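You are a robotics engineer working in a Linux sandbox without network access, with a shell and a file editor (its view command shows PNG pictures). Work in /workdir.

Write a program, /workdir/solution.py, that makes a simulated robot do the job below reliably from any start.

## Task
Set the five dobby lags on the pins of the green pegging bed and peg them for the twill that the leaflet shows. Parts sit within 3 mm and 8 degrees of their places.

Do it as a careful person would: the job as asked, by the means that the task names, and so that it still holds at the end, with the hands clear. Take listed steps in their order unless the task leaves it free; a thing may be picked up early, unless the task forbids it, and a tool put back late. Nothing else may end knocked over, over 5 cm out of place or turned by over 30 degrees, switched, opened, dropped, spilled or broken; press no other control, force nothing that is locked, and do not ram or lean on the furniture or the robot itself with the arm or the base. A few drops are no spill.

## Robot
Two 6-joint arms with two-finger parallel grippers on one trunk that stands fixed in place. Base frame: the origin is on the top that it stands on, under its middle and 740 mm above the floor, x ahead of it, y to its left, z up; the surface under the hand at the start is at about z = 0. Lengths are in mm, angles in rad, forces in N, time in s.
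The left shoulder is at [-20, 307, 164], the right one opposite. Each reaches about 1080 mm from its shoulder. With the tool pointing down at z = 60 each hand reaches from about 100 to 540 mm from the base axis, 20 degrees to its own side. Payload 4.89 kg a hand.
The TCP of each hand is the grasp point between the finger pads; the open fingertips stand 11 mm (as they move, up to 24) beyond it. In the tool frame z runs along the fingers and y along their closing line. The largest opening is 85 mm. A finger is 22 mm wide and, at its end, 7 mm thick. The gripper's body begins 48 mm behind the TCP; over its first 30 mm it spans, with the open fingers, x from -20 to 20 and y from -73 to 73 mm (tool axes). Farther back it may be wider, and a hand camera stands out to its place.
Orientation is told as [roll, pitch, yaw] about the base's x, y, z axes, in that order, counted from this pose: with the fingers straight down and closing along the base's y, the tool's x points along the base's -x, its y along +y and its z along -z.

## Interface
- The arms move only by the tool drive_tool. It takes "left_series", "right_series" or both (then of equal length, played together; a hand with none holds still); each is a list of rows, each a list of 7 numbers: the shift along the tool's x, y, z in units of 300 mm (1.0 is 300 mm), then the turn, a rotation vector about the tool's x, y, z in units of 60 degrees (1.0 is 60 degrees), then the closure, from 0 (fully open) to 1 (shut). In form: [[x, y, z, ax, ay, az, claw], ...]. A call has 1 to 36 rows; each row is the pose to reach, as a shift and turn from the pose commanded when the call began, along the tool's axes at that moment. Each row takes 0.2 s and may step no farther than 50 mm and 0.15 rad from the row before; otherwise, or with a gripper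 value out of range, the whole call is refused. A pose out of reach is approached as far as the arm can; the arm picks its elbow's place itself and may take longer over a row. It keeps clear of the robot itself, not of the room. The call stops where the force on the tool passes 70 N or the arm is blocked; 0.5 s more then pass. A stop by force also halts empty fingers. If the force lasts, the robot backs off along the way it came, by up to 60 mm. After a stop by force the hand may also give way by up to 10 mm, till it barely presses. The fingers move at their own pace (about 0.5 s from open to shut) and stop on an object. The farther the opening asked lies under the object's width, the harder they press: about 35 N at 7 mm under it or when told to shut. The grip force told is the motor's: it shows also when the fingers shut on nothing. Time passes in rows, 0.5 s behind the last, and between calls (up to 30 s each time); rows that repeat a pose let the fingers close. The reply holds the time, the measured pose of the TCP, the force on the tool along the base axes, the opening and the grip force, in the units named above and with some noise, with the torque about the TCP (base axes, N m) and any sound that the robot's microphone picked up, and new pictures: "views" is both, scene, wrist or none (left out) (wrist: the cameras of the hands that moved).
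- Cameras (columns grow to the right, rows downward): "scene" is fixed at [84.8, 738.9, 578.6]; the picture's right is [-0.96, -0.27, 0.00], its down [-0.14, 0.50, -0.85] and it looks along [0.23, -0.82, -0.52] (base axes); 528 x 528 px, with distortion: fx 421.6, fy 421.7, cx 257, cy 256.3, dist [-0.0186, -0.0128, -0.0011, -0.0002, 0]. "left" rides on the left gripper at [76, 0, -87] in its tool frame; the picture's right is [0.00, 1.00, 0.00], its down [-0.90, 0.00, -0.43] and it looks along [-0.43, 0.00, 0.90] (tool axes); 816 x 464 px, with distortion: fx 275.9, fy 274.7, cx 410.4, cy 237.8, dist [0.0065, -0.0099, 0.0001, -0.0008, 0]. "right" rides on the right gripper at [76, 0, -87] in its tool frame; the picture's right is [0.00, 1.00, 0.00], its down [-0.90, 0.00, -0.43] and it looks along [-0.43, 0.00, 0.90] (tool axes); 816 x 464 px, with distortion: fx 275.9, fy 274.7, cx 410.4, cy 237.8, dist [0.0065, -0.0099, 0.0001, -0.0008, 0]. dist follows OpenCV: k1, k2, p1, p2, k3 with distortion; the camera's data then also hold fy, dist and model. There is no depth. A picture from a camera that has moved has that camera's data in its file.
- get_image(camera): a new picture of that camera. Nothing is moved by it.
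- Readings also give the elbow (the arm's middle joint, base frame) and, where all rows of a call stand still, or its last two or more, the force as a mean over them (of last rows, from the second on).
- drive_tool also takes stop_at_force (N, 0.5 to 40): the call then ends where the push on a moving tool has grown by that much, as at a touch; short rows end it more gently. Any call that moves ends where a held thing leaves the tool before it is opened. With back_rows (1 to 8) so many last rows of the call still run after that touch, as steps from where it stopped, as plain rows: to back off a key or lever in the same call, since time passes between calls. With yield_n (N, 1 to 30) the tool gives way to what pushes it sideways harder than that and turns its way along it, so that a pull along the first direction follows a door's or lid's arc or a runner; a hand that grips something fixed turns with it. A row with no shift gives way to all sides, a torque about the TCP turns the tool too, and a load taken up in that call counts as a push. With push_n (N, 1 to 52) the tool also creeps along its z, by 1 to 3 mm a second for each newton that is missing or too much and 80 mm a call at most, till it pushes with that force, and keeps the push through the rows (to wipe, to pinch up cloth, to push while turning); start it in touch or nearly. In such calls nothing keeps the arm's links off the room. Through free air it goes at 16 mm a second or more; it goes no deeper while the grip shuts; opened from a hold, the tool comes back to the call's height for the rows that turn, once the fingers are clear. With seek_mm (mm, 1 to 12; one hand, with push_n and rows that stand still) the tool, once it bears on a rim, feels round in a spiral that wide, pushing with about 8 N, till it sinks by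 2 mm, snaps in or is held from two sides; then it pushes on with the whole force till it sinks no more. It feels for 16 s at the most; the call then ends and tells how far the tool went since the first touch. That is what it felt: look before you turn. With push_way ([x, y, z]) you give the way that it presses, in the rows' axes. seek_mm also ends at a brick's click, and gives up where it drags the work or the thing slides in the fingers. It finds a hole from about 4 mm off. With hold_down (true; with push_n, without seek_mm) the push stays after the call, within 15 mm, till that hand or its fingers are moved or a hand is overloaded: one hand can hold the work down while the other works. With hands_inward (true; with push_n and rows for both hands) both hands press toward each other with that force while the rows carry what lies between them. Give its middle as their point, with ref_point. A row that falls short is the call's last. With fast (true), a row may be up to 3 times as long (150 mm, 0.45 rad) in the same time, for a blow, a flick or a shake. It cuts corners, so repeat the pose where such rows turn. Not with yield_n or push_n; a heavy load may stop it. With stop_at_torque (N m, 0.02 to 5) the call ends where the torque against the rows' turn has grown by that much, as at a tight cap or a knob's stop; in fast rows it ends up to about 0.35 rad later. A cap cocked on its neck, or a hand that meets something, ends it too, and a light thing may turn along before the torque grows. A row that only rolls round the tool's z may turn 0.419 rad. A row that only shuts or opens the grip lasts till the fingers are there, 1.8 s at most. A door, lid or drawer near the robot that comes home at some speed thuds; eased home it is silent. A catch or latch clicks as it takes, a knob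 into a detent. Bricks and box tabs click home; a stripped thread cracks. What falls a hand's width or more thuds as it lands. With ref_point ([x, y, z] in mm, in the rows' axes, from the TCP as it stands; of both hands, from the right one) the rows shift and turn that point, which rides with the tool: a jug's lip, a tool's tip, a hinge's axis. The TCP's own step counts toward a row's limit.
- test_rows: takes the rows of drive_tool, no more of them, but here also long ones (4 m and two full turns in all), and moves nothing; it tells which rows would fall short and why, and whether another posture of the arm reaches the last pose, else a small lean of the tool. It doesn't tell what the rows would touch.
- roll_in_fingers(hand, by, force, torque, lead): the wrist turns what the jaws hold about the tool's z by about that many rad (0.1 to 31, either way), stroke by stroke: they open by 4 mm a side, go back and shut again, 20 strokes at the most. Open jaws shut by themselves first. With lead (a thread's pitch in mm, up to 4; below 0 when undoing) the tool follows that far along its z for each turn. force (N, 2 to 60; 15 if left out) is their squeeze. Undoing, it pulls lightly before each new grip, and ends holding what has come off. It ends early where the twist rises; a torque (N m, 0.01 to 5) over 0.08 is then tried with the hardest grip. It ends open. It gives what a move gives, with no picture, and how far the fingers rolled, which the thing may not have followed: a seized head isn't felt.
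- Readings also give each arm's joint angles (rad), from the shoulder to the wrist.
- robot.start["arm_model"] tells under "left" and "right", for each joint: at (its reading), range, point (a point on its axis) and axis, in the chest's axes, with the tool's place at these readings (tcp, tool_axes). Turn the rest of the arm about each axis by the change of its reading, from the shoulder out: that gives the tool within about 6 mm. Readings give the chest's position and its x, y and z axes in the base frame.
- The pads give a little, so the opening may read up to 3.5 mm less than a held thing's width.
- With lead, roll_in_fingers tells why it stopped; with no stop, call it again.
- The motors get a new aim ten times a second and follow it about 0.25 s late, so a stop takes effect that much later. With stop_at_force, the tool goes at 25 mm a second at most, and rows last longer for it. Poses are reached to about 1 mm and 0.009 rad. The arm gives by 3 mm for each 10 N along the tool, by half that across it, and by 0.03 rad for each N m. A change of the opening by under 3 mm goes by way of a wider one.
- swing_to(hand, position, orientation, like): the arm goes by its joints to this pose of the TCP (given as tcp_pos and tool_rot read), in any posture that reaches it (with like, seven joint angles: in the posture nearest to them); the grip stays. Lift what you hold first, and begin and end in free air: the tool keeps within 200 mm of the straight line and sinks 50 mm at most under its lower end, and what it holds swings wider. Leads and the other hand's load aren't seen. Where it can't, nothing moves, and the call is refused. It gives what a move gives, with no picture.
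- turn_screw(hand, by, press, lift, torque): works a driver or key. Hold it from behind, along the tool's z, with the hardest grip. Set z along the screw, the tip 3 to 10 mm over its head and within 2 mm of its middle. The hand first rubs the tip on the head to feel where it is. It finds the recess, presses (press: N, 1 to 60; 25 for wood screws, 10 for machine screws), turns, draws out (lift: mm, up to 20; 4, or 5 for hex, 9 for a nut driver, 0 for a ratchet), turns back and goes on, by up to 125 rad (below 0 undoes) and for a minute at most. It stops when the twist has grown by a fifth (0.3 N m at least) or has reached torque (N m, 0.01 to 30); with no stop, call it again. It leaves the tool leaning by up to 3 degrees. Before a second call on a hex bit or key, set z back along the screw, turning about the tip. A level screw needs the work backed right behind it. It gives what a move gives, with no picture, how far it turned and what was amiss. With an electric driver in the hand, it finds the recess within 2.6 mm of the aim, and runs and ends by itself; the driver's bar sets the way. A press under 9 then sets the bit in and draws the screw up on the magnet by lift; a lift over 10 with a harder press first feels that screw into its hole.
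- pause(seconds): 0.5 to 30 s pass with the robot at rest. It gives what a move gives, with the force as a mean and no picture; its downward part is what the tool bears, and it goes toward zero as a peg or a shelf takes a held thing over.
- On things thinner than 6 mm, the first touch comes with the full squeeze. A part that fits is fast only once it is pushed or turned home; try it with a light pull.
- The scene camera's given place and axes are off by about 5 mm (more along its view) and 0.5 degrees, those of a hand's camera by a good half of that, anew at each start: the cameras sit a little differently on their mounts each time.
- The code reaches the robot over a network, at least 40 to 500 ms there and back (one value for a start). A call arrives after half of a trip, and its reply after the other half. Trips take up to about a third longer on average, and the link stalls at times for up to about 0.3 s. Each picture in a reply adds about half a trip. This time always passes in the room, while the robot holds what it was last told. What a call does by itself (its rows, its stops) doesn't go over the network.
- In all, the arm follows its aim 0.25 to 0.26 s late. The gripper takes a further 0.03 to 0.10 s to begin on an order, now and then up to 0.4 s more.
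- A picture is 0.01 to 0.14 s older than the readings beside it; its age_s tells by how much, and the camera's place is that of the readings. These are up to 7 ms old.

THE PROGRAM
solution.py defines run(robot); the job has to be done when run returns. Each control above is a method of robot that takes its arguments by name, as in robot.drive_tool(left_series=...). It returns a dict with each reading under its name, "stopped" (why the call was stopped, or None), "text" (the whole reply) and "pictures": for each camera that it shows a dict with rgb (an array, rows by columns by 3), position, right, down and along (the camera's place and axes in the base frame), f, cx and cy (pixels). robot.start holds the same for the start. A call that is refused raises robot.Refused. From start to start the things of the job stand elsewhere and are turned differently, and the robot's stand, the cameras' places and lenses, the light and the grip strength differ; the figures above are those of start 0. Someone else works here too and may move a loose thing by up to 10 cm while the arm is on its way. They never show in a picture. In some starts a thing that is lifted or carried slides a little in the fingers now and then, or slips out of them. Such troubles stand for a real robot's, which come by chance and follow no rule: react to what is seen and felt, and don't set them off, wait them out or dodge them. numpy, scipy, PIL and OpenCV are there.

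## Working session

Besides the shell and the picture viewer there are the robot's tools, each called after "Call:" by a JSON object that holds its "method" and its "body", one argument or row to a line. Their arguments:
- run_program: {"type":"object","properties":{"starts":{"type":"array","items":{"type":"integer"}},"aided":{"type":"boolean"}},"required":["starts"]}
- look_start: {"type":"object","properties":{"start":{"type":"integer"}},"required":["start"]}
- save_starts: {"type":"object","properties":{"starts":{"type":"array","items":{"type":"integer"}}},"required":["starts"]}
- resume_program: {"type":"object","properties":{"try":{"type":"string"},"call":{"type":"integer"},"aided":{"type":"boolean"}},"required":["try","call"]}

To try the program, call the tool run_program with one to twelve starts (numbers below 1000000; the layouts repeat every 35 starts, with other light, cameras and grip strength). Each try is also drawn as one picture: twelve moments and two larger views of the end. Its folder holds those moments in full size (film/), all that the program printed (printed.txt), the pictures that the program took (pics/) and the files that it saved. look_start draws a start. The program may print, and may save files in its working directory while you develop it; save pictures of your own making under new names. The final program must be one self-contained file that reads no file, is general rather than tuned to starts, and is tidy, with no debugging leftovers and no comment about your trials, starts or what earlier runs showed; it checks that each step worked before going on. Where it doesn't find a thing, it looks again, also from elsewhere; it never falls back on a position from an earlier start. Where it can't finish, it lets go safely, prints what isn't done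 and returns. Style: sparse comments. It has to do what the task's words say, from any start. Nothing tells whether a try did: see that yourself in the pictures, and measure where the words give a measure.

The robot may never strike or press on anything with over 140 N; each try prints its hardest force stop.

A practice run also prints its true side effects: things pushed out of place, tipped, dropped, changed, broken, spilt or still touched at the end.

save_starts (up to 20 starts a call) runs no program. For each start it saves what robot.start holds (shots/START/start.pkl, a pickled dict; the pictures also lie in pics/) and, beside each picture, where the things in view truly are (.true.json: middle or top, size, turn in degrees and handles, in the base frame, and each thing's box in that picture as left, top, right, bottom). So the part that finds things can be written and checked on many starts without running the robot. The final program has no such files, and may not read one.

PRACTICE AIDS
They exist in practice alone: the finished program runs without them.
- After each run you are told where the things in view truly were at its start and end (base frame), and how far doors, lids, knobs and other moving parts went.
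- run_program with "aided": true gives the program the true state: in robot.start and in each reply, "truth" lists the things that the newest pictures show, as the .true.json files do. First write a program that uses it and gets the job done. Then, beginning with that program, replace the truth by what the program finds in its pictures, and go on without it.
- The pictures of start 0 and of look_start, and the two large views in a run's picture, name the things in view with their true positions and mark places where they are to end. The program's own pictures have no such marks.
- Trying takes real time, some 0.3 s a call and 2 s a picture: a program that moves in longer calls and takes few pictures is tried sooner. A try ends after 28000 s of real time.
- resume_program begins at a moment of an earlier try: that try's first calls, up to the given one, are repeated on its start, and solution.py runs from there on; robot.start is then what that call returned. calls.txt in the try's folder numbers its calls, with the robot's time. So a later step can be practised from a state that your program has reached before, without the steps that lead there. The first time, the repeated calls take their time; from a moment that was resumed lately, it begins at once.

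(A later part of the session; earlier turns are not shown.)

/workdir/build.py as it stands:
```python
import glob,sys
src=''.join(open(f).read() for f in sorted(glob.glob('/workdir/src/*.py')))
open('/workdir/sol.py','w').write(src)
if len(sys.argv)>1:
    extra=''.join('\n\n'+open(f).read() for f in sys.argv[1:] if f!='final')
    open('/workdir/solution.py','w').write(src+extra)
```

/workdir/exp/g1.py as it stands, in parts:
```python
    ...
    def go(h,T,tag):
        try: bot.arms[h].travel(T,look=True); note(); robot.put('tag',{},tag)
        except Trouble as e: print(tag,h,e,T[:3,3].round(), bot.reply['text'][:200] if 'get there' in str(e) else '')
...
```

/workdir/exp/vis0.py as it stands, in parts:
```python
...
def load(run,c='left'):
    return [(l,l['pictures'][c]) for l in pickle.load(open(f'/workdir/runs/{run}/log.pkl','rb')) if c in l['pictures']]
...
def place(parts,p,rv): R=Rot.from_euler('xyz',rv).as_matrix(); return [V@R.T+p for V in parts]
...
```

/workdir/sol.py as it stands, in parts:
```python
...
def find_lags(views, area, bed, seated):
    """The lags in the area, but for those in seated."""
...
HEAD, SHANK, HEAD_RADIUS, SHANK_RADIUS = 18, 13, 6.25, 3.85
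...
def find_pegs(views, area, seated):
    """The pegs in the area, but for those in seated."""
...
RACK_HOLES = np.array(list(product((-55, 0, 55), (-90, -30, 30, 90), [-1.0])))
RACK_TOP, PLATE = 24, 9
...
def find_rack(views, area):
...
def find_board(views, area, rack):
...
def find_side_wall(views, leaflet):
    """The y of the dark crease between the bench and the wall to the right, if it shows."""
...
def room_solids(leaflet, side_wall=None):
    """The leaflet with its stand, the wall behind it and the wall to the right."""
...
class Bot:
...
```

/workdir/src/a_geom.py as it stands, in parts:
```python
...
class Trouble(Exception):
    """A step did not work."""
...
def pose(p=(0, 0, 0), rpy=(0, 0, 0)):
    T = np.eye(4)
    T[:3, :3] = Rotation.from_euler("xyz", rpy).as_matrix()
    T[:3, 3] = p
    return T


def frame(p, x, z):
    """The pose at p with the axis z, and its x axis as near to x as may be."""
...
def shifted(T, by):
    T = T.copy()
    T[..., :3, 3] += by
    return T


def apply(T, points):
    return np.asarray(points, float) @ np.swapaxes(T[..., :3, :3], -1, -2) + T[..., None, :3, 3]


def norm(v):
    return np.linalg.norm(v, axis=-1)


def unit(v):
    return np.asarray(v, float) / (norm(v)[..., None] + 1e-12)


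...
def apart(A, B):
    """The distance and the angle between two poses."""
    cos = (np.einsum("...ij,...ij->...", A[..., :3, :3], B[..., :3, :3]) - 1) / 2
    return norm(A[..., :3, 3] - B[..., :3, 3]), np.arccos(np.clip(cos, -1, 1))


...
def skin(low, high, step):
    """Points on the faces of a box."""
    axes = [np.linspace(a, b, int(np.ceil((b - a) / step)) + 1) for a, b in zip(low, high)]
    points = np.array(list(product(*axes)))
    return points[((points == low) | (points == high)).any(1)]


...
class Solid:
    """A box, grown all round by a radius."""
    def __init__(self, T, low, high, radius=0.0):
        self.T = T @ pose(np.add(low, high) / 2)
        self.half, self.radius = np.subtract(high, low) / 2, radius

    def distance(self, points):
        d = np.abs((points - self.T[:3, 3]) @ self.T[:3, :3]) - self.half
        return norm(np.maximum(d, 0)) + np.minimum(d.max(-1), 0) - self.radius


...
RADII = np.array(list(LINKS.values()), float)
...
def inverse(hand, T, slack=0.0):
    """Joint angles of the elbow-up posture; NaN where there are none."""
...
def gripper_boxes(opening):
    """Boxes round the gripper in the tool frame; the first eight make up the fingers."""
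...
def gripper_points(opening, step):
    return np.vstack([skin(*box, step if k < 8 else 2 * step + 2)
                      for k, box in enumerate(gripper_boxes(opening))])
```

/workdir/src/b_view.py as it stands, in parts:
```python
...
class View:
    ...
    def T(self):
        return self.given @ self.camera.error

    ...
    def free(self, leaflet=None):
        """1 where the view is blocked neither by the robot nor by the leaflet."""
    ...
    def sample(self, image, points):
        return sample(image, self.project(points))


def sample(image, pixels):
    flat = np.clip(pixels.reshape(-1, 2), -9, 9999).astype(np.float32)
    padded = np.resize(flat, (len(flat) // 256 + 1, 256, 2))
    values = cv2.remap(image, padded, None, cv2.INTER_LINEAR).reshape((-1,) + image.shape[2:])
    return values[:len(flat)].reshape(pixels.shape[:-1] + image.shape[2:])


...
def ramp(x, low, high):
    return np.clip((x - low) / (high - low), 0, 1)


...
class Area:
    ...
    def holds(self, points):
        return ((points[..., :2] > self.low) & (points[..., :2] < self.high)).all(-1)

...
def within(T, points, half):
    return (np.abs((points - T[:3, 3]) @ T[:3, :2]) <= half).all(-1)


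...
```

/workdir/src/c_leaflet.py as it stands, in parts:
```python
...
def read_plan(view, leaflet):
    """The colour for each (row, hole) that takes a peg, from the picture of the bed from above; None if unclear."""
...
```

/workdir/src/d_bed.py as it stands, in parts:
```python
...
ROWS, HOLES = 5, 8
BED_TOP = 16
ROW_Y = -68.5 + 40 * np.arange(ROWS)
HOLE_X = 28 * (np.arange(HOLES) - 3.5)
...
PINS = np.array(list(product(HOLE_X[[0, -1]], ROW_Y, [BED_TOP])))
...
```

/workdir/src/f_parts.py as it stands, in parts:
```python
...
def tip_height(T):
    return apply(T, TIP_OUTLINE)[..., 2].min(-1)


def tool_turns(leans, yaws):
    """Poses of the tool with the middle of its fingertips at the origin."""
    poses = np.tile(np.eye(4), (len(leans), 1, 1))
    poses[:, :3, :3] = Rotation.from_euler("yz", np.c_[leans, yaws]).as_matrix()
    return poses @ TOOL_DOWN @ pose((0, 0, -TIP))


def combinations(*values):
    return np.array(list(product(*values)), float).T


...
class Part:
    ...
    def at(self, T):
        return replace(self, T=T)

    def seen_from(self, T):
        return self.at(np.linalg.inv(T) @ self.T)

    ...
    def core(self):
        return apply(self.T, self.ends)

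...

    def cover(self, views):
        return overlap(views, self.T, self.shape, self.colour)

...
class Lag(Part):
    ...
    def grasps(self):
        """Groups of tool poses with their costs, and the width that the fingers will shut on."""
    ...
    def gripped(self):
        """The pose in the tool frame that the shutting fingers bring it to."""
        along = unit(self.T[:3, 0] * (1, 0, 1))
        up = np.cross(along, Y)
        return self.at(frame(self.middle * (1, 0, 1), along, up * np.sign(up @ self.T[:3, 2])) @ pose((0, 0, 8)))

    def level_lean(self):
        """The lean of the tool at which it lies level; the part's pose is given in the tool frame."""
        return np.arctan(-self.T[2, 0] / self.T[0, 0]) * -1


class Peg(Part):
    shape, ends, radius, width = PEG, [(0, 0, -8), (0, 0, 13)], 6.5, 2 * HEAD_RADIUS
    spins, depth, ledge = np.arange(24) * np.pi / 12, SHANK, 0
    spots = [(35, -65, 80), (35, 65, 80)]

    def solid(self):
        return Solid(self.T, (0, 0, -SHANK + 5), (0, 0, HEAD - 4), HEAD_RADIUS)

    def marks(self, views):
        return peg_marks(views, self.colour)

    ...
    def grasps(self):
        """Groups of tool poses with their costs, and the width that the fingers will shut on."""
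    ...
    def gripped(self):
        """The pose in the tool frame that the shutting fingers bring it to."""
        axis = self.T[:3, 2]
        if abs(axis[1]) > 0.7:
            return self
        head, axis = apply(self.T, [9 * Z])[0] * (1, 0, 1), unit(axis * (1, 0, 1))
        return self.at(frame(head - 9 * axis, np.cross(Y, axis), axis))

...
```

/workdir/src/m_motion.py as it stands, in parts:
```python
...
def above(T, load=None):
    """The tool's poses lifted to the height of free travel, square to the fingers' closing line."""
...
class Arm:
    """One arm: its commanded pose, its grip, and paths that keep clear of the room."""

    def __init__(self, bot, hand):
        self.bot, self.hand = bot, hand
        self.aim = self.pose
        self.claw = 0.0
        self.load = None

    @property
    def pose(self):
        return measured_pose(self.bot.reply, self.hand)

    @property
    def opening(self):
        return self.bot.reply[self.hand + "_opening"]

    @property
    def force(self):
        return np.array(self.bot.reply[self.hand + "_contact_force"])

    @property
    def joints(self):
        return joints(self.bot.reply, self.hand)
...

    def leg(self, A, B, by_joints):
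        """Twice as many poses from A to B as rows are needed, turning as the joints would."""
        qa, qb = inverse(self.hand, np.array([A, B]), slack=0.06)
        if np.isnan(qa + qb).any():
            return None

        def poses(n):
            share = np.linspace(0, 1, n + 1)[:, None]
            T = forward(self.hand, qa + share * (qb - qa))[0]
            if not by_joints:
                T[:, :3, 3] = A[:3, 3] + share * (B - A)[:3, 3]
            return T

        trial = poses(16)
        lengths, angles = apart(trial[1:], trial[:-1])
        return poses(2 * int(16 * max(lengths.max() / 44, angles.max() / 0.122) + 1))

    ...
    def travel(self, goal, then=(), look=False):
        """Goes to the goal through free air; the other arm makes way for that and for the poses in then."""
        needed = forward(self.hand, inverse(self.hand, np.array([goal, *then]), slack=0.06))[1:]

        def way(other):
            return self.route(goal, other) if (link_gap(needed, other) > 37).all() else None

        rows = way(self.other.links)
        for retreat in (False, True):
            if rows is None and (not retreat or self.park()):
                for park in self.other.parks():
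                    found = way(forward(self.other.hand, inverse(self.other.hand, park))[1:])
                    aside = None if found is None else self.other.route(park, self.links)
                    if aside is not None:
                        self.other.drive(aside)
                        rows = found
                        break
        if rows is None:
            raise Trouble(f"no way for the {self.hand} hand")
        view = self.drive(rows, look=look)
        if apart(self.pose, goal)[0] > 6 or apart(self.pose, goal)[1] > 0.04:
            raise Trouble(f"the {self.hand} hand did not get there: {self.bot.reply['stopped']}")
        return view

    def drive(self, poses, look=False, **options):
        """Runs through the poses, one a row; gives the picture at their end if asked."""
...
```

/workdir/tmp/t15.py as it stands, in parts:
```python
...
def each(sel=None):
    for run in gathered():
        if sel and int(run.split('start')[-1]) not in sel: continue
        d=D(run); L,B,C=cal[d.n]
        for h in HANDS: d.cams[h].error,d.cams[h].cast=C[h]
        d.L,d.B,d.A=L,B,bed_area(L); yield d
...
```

```bash
cd /workdir && python3 - <<'E'
s=open('src/f_parts.py').read()
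a=s.index('''
    def level_lean(self):
        """The lean of the tool at which it lies level; the part's pose is given in the tool frame."""
        return np.arctan(-self'''); b=s.index('\n\nclass Peg')
s=s[:a]+s[b:]
s=s[:s.index('\n    def level_lean')]
s=s.replace('''    def cover(self, views):''','''    def level_lean(self):
        """The lean of the tool at which the held part lies level."""
        x, y, z = unit(self.core[1] - self.core[0])
        return 0 if abs(y) > 0.7 else np.arctan(z / (x + 1e-9))

    def cover(self, views):''')
open('src/f_parts.py','w').write(s)
s=open('src/a_geom.py').read()
s=s.replace('''        self.half, self.radius = np.subtract(high, low) / 2, radius
''','''        self.half, self.radius = np.subtract(high, low) / 2, radius
        self.centre, self.extent = self.T[:3, 3], np.abs(self.T[:3, :3]) @ self.half + radius
''').replace("np.abs((points - self.T[:3, 3]) @ self.T[:3, :3]) - self.half","np.abs((points - self.centre) @ self.T[:3, :3]) - self.half")
open('src/a_geom.py','w').write(s)
s=open('src/m_motion.py').read()
s=s.replace('''        self.load = None
''','''        self.load = None
        self.failures = []
''')
s=s.replace('''    def leg(self''','''    def dislike(self, poses):
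        """A cost for being near poses at which something went wrong."""
        return sum(3 * ramp(apart(poses, T)[0] / 30 + apart(poses, T)[1] / 0.5, 1.5, 0.5) for T in self.failures)

    def leg(self''')
s=s.replace('''        if rows is None:
            raise Trouble(f"no way for the {self.hand} hand")
        view = self.drive(rows, look=look)
        if apart(self.pose, goal)[0] > 6 or apart(self.pose, goal)[1] > 0.04:
            raise Trouble(f"the {self.hand} hand did not get there: {self.bot.reply['stopped']}")
        return view''','''        view = None if rows is None else self.drive(rows, look=look)
        if apart(self.pose, goal)[0] > 6 or apart(self.pose, goal)[1] > 0.04 or (look and view is None):
            self.failures += [goal, *then]
            raise Trouble(f"the {self.hand} hand did not get to its goal")
        return view''')
open('src/m_motion.py','w').write(s)
E
cat > src/n_plan.py <<'E'


# ---------------------------------------------------------------- what is where

@dataclass(eq=False)
class Place:
    """Where a part belongs, in the bed's frame."""
    kind: type
    colour: str
    at: tuple
    name: str
    filled: bool = False


class Bench:
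    """What is known of the things on the bench."""

    def __init__(self):
        self.area = self.bed = self.rack = self.board = None
        self.places = [Place(Lag, "wood", (0, y, LAG_TOP), f"lag {row + 1}") for row, y in enumerate(ROW_Y)]
        self.loose = []

    def seat(self, place):
        return place.kind(place.colour, self.bed @ pose(place.at))

    def seated(self, kind=Part):
        return [self.seat(p) for p in self.places if p.filled and issubclass(p.kind, kind)]

    def open_places(self, part):
        """Those that the part can go to now: pegs wait till all lags are set."""
        waiting = [p for p in self.places if not p.filled]
        return [p for p in waiting if p.colour == part.colour and p.kind is waiting[0].kind]

    def solids(self, without=None):
        """All that a hand may meet low down; flat tops are set a little low, as they may be skimmed."""
        solids = [Solid(self.bed, (-122, -110, -9), (122, 110, BED_TOP - 1.5))]
        solids += [Solid(self.bed @ pose(pin), (0, 0, 0), (0, 0, 11), 3.5) for pin in PINS]
        if self.board is not None:
            solids.append(Solid(self.board, (-121, -136, -9), (121, 136, PLATE - 1.5)))
        if self.rack is not None:
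            solids.append(Solid(self.rack, (-95, -125, -33), (95, 125, PLATE - RACK_TOP - 1.5)))
            solids += [Solid(self.rack, (-80, y - 11, -33), (80, y + 11, -0.5)) for y in RACK_HOLES[:4, 1]]
        return solids + [part.solid() for part in self.seated() + self.loose if part is not without]

    def notice(self, views, area, kinds=(Lag, Peg)):
        """Renews the list of loose parts where two of the views show the area."""
        def shown(part):
            return area.holds(part.middle) and sum(
                v.sample(v.free(area.leaflet), part.middle) > 0.99 for v in views) > 1

        for kind in kinds:
            found = (find_pegs(views, area, self.seated(Peg)) if kind is Peg else
                     find_lags(views, area, self.bed, self.seated(Lag)))
            found = [part for part in found if shown(part)]
            old = [p for p in self.loose if isinstance(p, kind) and (shown(p) or nearest(found, p, 10))]
            for part in found:
                part.tries = (nearest(old, part, 25) or part).tries
            self.loose = [p for p in self.loose if p not in old] + found


def nearest(parts, part, reach):
    near = [p for p in parts if p.colour == part.colour and norm(p.middle - part.middle) < reach]
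    return min(near, key=lambda p: norm(p.middle - part.middle), default=None)


# ---------------------------------------------------------------- choosing grasps

@dataclass
class Stop:
    """A pose at which an arm takes a part or lets it go."""
    cost: float
    arm: Arm
    T: np.ndarray
    opening: float
    width: float
    place: Place = None


def clearance(points, solids):
    """The least distance of each set of points from the solids and the bench, up to 5 mm."""
    result = np.minimum(points[..., 2].min(1) + 1.5, 5)
    owner, column = np.nonzero(points[..., 2] < 80)
    points = points[owner, column]
    low, high = points.min(0, initial=9999) - 5, points.max(0, initial=-9999) + 5
    for solid in solids:
        if (solid.centre + solid.extent > low).all() and (solid.centre - solid.extent < high).all():
            near = np.flatnonzero(np.abs(points[:, 0] - solid.centre[0]) < solid.extent[0] + 5)
            near = near[(np.abs(points[near, 1:] - solid.centre[1:]) < solid.extent[1:] + 5).all(1)]
            np.minimum.at(result, owner[near], solid.distance(points[near]))
    return result


@lru_cache(None)
def swept_points(opening, width):
    """Points on the gripper as it is open and as it holds a part."""
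    fingers = [skin(*box, 4) for box in gripper_boxes(width)[:8]]
    return np.vstack([gripper_points(opening, 4), *fingers])


def stops(arm, poses, costs, opening, width, solids, load=None, start=None, extra=np.zeros((0, 3)), places=None):
    """Yields the poses at which the arm has room to work, the cheapest first."""
    points = np.vstack([swept_points(opening, width), extra])
    effort = arm.effort(poses, start)
    costs = costs + 0.1 * effort + arm.dislike(poses)
    order = [k for k in np.argsort(costs) if effort[k] < 99]
    ready = []
    for first in range(0, len(order), 24):
        chunk = np.array(order[first:first + 24])
        while ready and ready[0][0] <= costs[chunk[0]]:
            yield heapq.heappop(ready)[2]
        other = arm.other.fixed_links
        spare = np.minimum(arm.spare(poses[chunk], opening, load, other, low=True),
                           arm.spare(above(poses[chunk], load), opening, load, other))
        chunk, spare = chunk[spare > 0], spare[spare > 0]
        for k, gap, clear in zip(chunk, spare, clearance(apply(poses[chunk], points), solids) if len(chunk) else []):
            if clear > 0.2:
                cost = costs[k] + 1.5 * max(2.5 - clear, 0) + 0.3 * (5 - clear) + 0.4 * max(3 - gap, 0)
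                heapq.heappush(ready, (cost, k, Stop(cost, arm, poses[k], opening, width, places and places[k])))
    yield from (stop for _, _, stop in sorted(ready))


def way_in(bench, arm, held, places, solids, start=None):
    """The best pose at which to let a held part into one of the places, or None."""
    short = max(held.ledge + 0.7 - tip_height(np.linalg.inv(held.T)), 0)
    if not places or short > 5:
        return None
    places, spins = zip(*product(places, held.spins))
    poses = np.array([bench.bed @ pose(np.add(p.at, short * Z), (0, 0, spin)) for p, spin in zip(places, spins)])
    costs = np.full(len(poses), 0.25 * short)
    return next(stops(arm, poses @ np.linalg.inv(held.T), costs, held.width + 6, held.width, solids, held, start,
                      places=places), None)


def ways_aside(bench, arm, held, width, solids, start=None):
    """Yields poses at which to lay a held part down in an open spot."""
    x, y, yaw = combinations(np.arange(190, bench.area.high[0] - 240, 50), np.arange(-500, 501, 50),
                             np.arange(12) * np.pi / 6)
    spots = np.c_[x, y, 0 * x]
    if bench.board is not None:
        spots[within(bench.board, spots, (120, 135)), 2] = PLATE
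    room = np.min([s.distance(spots + 9 * Z) for s in solids if s.centre[2] + s.extent[2] > PLATE], 0)
    turns = tool_turns(0 * yaw + np.clip(held.level_lean(), -0.6, 0.6), yaw)
    low = min(tip_height(turns[0]), apply(turns[0], np.vstack(held.pieces))[:, 2].min())
    poses = shifted(turns, spots + (0.5 - low) * Z - apply(turns, [held.middle])[:, 0] * (1, 1, 0))
    margin = np.vstack([held.core[0] * t + held.core[1] * (1 - t) + 22 * np.outer([1, -1], way) @ turns[0, :3, :3]
                        for t in np.linspace(0, 1, 20) for way in (X, Y)])
    costs = (140 - np.minimum(room, 140)) / 25 + norm(spots - (330, 0, 0)) / 300
    return stops(arm, poses[room > 35], costs[room > 35], width + 8, width, solids, held, start, margin)


def best_grasp(part, arms, solids, onward, suits=lambda poses, width: np.full(len(poses), True)):
    """The cheapest grasp together with what onward(arm, held part, width, joints) makes of it, or None."""
    lists = [stops(arm, poses[ok], costs[ok] + extra, width + margin, width, solids)
             for poses, costs, width in part.grasps() for ok in [suits(poses, width)] if ok.any()
             for arm in arms for margin, extra in ((18, 0), (8, 1), (4.5, 2.5))]
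    best, total, known = None, np.inf, {}
    for grasp in heapq.merge(*lists, key=lambda stop: stop.cost):
        held = part.seen_from(grasp.T).gripped()
        key = (grasp.arm, tuple(np.round(held.core.ravel())))
        if grasp.cost + 0.5 > total or len(known) > (40 if best is None else 12):
            break
        if key not in known:
            known[key] = then = onward(grasp.arm, held, grasp.width, inverse(grasp.arm.hand, grasp.T))
            if then is not None and grasp.cost + then.cost < total:
                best, total = replace(grasp, place=then.place), grasp.cost + then.cost
    return best


def direct_grasp(bench, part, arms, solids):
    """A grasp with which the part can be put straight into a place."""
    def suits(poses, width):
        return (width == part.width) & (poses[:, :3, 2] @ part.T[:3, 2] < -0.55)

    places = bench.open_places(part)
    return best_grasp(part, arms, solids, lambda arm, held, width, start: way_in(
        bench, arm, held, places, solids, start), suits) if places else None


def choose_grasp(bench, part, arms):
    """A direct grasp if there is one, else one with which to lay the part where it is easier to take."""
    solids = bench.solids(without=part)
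    return direct_grasp(bench, part, arms, solids) or best_grasp(
        part, arms, solids, lambda arm, held, width, start: next(ways_aside(bench, arm, held, width, solids, start), None),
        lambda poses, width: np.abs([part.seen_from(T).level_lean() for T in poses]) < 1.05)


def choose_spot(bench, arm, width, arms):
    """Where to lay the held part down, if it may be so that it can be taken on from there."""
    solids = bench.solids()
    spots = list(islice(ways_aside(bench, arm, arm.load, width, solids), 30))
    for spot in spots:
        part = arm.load.at(spot.T @ arm.load.T).at_rest()
        if not bench.open_places(part) or direct_grasp(bench, part, arms, solids):
            return spot
    return spots[0] if spots else None
E
python3 - <<'E'
s=open('/workdir/src/f_parts.py').read()
s=s.replace('''

class Peg(Part):''','''
    def at_rest(self):
        return self


class Peg(Part):''')
s+='''
    def at_rest(self):
        """How it will lie when let go just over the bench or the board."""
        floor = PLATE * (np.vstack(self.pieces)[:, 2].min() > PLATE)
        return self.at(frame((*self.T[:2, 3], floor + HEAD_RADIUS), -Z, self.T[:3, 2] * (1, 1, 0) + 1e-6 * X))
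'''
open('/workdir/src/f_parts.py','w').write(s)
s=open('/workdir/src/d_bed.py').read()
s=s.replace("BED_TOP = 16\n","BED_TOP, LAG_TOP = 16, 32\n")
open('/workdir/src/d_bed.py','w').write(s)
s=open('/workdir/src/m_motion.py').read()
s=s.replace('''    @property
    def other(self):''','''    @property
    def fixed_links(self):
        """The links as far as they can't make way: only the base counts."""
        return tuple(np.where(np.arange(len(RADII))[:, None] < 2, ends, 9999) for ends in self.links)

    @property
    def other(self):''')
open('/workdir/src/m_motion.py','w').write(s)
E
cd /workdir; python3 build.py; cat > tmp/t22.py <<'E'
import sys,time; sys.path.insert(0,'.'); sys.path.insert(0,'tmp')
from t15 import *
np.set_printoptions(suppress=True,linewidth=200)
out={}
for d in each():
    rack=find_rack(d.survey,d.A); b=Bench(); b.area,b.bed,b.rack,b.board=d.A,d.B,rack,find_board(d.survey,d.A,rack)
    b.notice(d.survey,d.A); plan=read_plan(d.leaf[0],d.L)
    b.places+=[Place(Peg,c,(HOLE_X[h],ROW_Y[r],32),f'{r}{h}') for (r,h),c in plan.items()]
    out[d.n]=(b,d.L,find_side_wall(d.survey,d.L),{k:v for k,v in d.reply.items() if k!='pictures'})
    print(d.n,len(b.loose),[(p.T[:3,3].round(),round(float(p.T[2,2]),2)) for p in b.loose if p.T[2,2]<.97 and abs(p.T[2,2])>.01])
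pickle.dump(out,open('tmp/bench.pkl','wb'))
E
python3 tmp/t22.py | sed 's/array//g'
```

```text
0 17 [(([ 411., -266.,    9.]), -0.14)]
1 17 []
5 16 []
6 17 [(([ 323., -424.,    7.]), -0.17)]
8 17 [(([510., 538.,  24.]), 0.96)]
11 17 [(([217., 257.,  21.]), 0.96)]
12 17 [(([ 277., -398.,   11.]), -0.45)]
18 17 [(([ 375., -304.,   13.]), -0.24)]
19 17 [(([ 462., -477.,   13.]), -0.5)]
25 17 [(([  80., -193.,   32.]), -0.68), (([  63., -213.,    9.]), 0.6)]
28 16 []
30 16 []
34 17 []
```

```bash
cd /workdir && python3 - <<'E'
s=open('src/n_plan.py').read()
s=s.replace("found = [part for part in found if shown(part)]","found = [part for part in found if shown(part) or not nearest(self.loose, part, 30)]")
open('src/n_plan.py','w').write(s)
E
python3 build.py; python3 tmp/t22.py | sed 's/array//g' | cut -c1-8 | tr '\n' ' '; cat > tmp/t23.py <<'E'
import sys,time,pickle; sys.path.insert(0,'.')
from sol import *
np.set_printoptions(suppress=True,linewidth=200)
B=pickle.load(open('tmp/bench.pkl','rb'))
def lean(T): return int(np.degrees(np.arccos(-T[2,2])))*(1 if T[2,0]>=0 else -1)
for n,(b,L,wall,reply) in B.items():
    if sys.argv[1:] and str(n) not in sys.argv[1:]: continue
    class R: start=reply
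    bot=Bot(R); bot.room=room_solids(L,wall); arms=list(bot.arms.values()); out=[]; t00=time.time()
    for part in sorted(b.loose,key=lambda p:(isinstance(p,Peg),p.T[2,2]<.9 and isinstance(p,Peg),-p.T[2,3])):
        for k in range(3):
            t=time.time(); g=choose_grasp(b,part,arms); name=f"{part.colour[0]}{part.T[:3,3].round().astype(int)}t{int(np.degrees(np.arccos(min(1,part.T[2,2]))))}"
            if g is None: out.append(name+' NONE'); break
            held=part.seen_from(g.T).gripped(); b.loose.remove(part)
            if g.place:
                w=way_in(b,g.arm,held,b.open_places(part),b.solids()); w.place.filled=True
                if g.cost>2.5 or w.cost>2.5 or lean(g.T): out.append(f"{name} {g.arm.hand[0]} c{g.cost:.1f}+{w.cost:.1f} o{g.opening:.0f} lean{lean(g.T)}/{lean(w.T)} {time.time()-t:.1f}s")
                break
            g.arm.load=held; s=choose_spot(b,g.arm,g.width,arms); g.arm.load=None
            out.append(f"{name} ASIDE {g.arm.hand[0]} c{g.cost:.1f} w{g.width} o{g.opening:.0f} lean{lean(g.T)} {time.time()-t:.1f}s")
            part=held.at(s.T@held.T).at_rest(); b.loose.append(part)
    print(n,f'{time.time()-t00:.0f}s'); print('   '+'\n   '.join(out))
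E
python3 tmp/t23.py
```

```text
0 17 [(( 1 17 [] 5 17 [] 6 17 [(( 8 17 [(( 11 17 [( 12 17 [( 18 17 [( 19 17 [( 25 17 [( 28 17 [] 30 16 [] 34 17 [] /workdir/tmp/t23.py:5: RuntimeWarning: invalid value encountered in arccos
  def lean(T): return int(np.degrees(np.arccos(-T[2,2])))*(1 if T[2,0]>=0 else -1)
Traceback (most recent call last):
  File "/workdir/tmp/t23.py", line 17, in <module>
    if g.cost>2.5 or w.cost>2.5 or lean(g.T): out.append(f"{name} {g.arm.hand[0]} c{g.cost:.1f}+{w.cost:.1f} o{g.opening:.0f} lean{lean(g.T)}/{lean(w.T)} {time.time()-t:.1f}s")
                                                                                                                                               ~~~~^^^^^
  File "/workdir/tmp/t23.py", line 5, in lean
    def lean(T): return int(np.degrees(np.arccos(-T[2,2])))*(1 if T[2,0]>=0 else -1)
                        ~~~^^^^^^^^^^^^^^^^^^^^^^^^^^^^^^^^
ValueError: cannot convert float NaN to integer
```

```bash
cd /workdir && sed -i 's/np.arccos(-T\[2,2\])/np.arccos(min(1,-T[2,2]))/' tmp/t23.py && python3 tmp/t23.py
```

```text
0 4s
   w[184 187  23]t3 r c0.7+0.6 o42 lean3/0 0.1s
   w[547 272  23]t3 l c0.3+2.8 o42 lean3/0 0.2s
   w[155 -38  16]t0 l c0.3+2.8 o42 lean0/0 0.2s
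   b[ 208 -437   12]t0 l c2.3+0.2 o30 lean-17/-17 0.4s
   b[ 411 -266    9]t98 r c3.1+3.9 o30 lean49/-48 0.7s
   b[ 435 -522    5]t90 r c4.8+4.0 o30 lean-40/49 0.5s
1 9s
   w[305 228  25]t0 l c0.3+2.8 o42 lean0/0 0.3s
   w[179 216  22]t2 r c0.7+3.1 o42 lean2/0 0.2s
   b[ 172 -380   15]t0 l c3.8+0.3 o30 lean-34/-34 0.8s
   b[ 362 -341   16]t90 ASIDE l c3.1 w12.5 o30 lean0 4.2s
   b[438  99  15]t90 r c3.4+3.9 o30 lean34/-55 0.6s
5 13s
   w[174 196  21]t2 r c0.7+0.7 o42 lean2/0 0.1s
   w[670 229  17]t0 l c2.4+2.8 o42 lean0/0 0.5s
   w[180  27  16]t0 l c0.3+2.9 o42 lean0/0 0.2s
   b[ 235 -499   11]t0 r c2.3+0.6 o30 lean17/17 0.2s
   b[ 289 -515   11]t0 r c2.3+0.6 o30 lean-17/-17 0.3s
   r[ 421 -426   14]t90 ASIDE r c3.0 w12.5 o30 lean0 5.3s
   r[392  50   6]t90 l c3.8+3.6 o20 lean-40/49 0.4s
   b[ 370 -426   14]t90 ASIDE l c6.3 w31 o49 lean0 3.7s
   b[440   2   6]t90 l c2.7+3.6 o30 lean45/-44 0.2s
6 14s
   w[342 277  25]t0 r c0.4+2.9 o42 lean0/0 0.2s
   w[193 306  22]t2 r c0.9+2.9 o42 lean-2/0 0.2s
   b[ 301 -227   17]t90 ASIDE l c5.7 w31 o49 lean0 4.6s
   b[339 252  15]t90 l c2.7+3.5 o30 lean45/-44 0.4s
   b[ 323 -424    7]t99 ASIDE r c2.7 w12.5 o30 lean17 5.4s
   b[339 248  15]t90 l c2.8+3.5 o30 lean45/-44 0.2s
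   r[ 265 -415    6]t90 r c4.8+3.5 o30 lean45/-44 0.5s
8 4s
   w[510 538  24]t16 l c0.2+2.9 o42 lean16/0 0.2s
   w[171 405  16]t0 r c6.3+3.0 o42 lean-31/-31 0.4s
   b[ 536 -163    6]t90 r c3.0+3.7 o30 lean-34/55 0.3s
11 3s
   w[217 257  21]t16 r c0.4+0.3 o42 lean-16/0 0.2s
   w[ 85 218  17]t0 r c0.4+2.8 o42 lean0/0 0.2s
12 6s
   w[213 350  22]t2 r c1.5+2.9 o42 lean-2/0 0.3s
   w[112 -47  16]t0 l c2.4+2.7 o42 lean0/0 0.4s
   b[ 361 -354   16]t90 r c7.6+3.9 o30 lean40/-49 0.4s
   b[ 277 -398   11]t116 ASIDE l c4.4 w12.5 o30 lean0 2.2s
   b[392 250  15]t90 r c3.1+3.5 o30 lean-45/44 0.4s
18 5s
   w[211 219  24]t3 r c0.7+3.1 o42 lean3/0 0.2s
   w[124 -41  17]t0 l c0.7+2.8 o42 lean0/0 0.2s
   b[ 162 -343   14]t0 l c3.6+0.1 o30 lean34/34 0.6s
   r[ 201 -442   12]t0 l c2.4+0.2 o30 lean-17/-17 0.4s
   b[ 375 -304   13]t103 l c5.3+3.4 o30 lean49/-54 0.7s
   b[ 522 -334    8]t90 l c2.5+3.5 o30 lean45/-44 0.5s
19 14s
   w[417 251  25]t0 l c0.3+2.7 o42 lean0/0 0.2s
   w[103 202  16]t0 r c0.8+3.2 o42 lean0/0 0.2s
   r[ 195 -405   13]t0 l c2.5+0.2 o30 lean-17/-17 0.6s
   r[ 257 -505   12]t0 r c2.3+0.6 o30 lean-17/-17 0.2s
   b[ 424 -405   16]t90 NONE
   b[ 374 -455   15]t90 ASIDE r c1.4 w12.5 o30 lean0 3.6s
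   b[338 201  15]t90 l c2.6+3.5 o30 lean45/-44 0.8s
   b[ 462 -477   13]t119 ASIDE r c1.6 w12.5 o30 lean-34 2.3s
   b[338 201  15]t90 l c2.6+3.5 o30 lean45/-44 0.7s
   b[ 143 -359    6]t90 r c7.1+1.6 o30 lean49/-40 1.1s
25 7s
   w[161 397  25]t0 r c5.7+0.3 o42 lean-16/-17 0.3s
   w[303 395  25]t0 r c0.3+2.8 o42 lean0/0 0.2s
   w[ 30 210  17]t0 r c0.3+2.8 o42 lean0/0 0.2s
   b[ 152 -303   23]t0 l c2.5+0.4 o30 lean-17/-17 0.7s
   b[82 25 13]t0 r c2.4+0.3 o30 lean-17/-17 0.6s
   b[  80 -193   32]t132 ASIDE r c1.9 w12.5 o30 lean-40 1.3s
   b[392 351  15]t90 r c2.9+3.4 o30 lean-45/44 0.7s
28 6s
   w[195  70  25]t4 l c0.3+0.2 o42 lean-4/0 0.2s
   w[148 210  22]t2 r c0.4+2.9 o42 lean-2/0 0.2s
   w[597 262  16]t0 l c0.2+2.8 o42 lean0/0 0.2s
   b[ 557 -345   14]t0 r c2.9+0.4 o30 lean-17/-17 1.1s
   b[ 196 -463   11]t0 l c3.0+0.3 o30 lean-17/-17 0.6s
30 5s
   w[341 260  25]t0 l c0.4+2.8 o42 lean0/0 0.2s
   w[ 47 231  18]t0 r c0.5+2.9 o42 lean0/0 0.3s
   b[ 130 -313   16]t0 r c3.7+0.3 o30 lean34/34 0.7s
   b[ 192 -440   11]t0 l c3.0+0.4 o30 lean-17/-17 0.6s
34 5s
   w[305 443  25]t0 r c0.3+2.8 o42 lean0/0 0.3s
   w[213 479  22]t2 l c5.7+2.8 o32 lean34/31 0.4s
```

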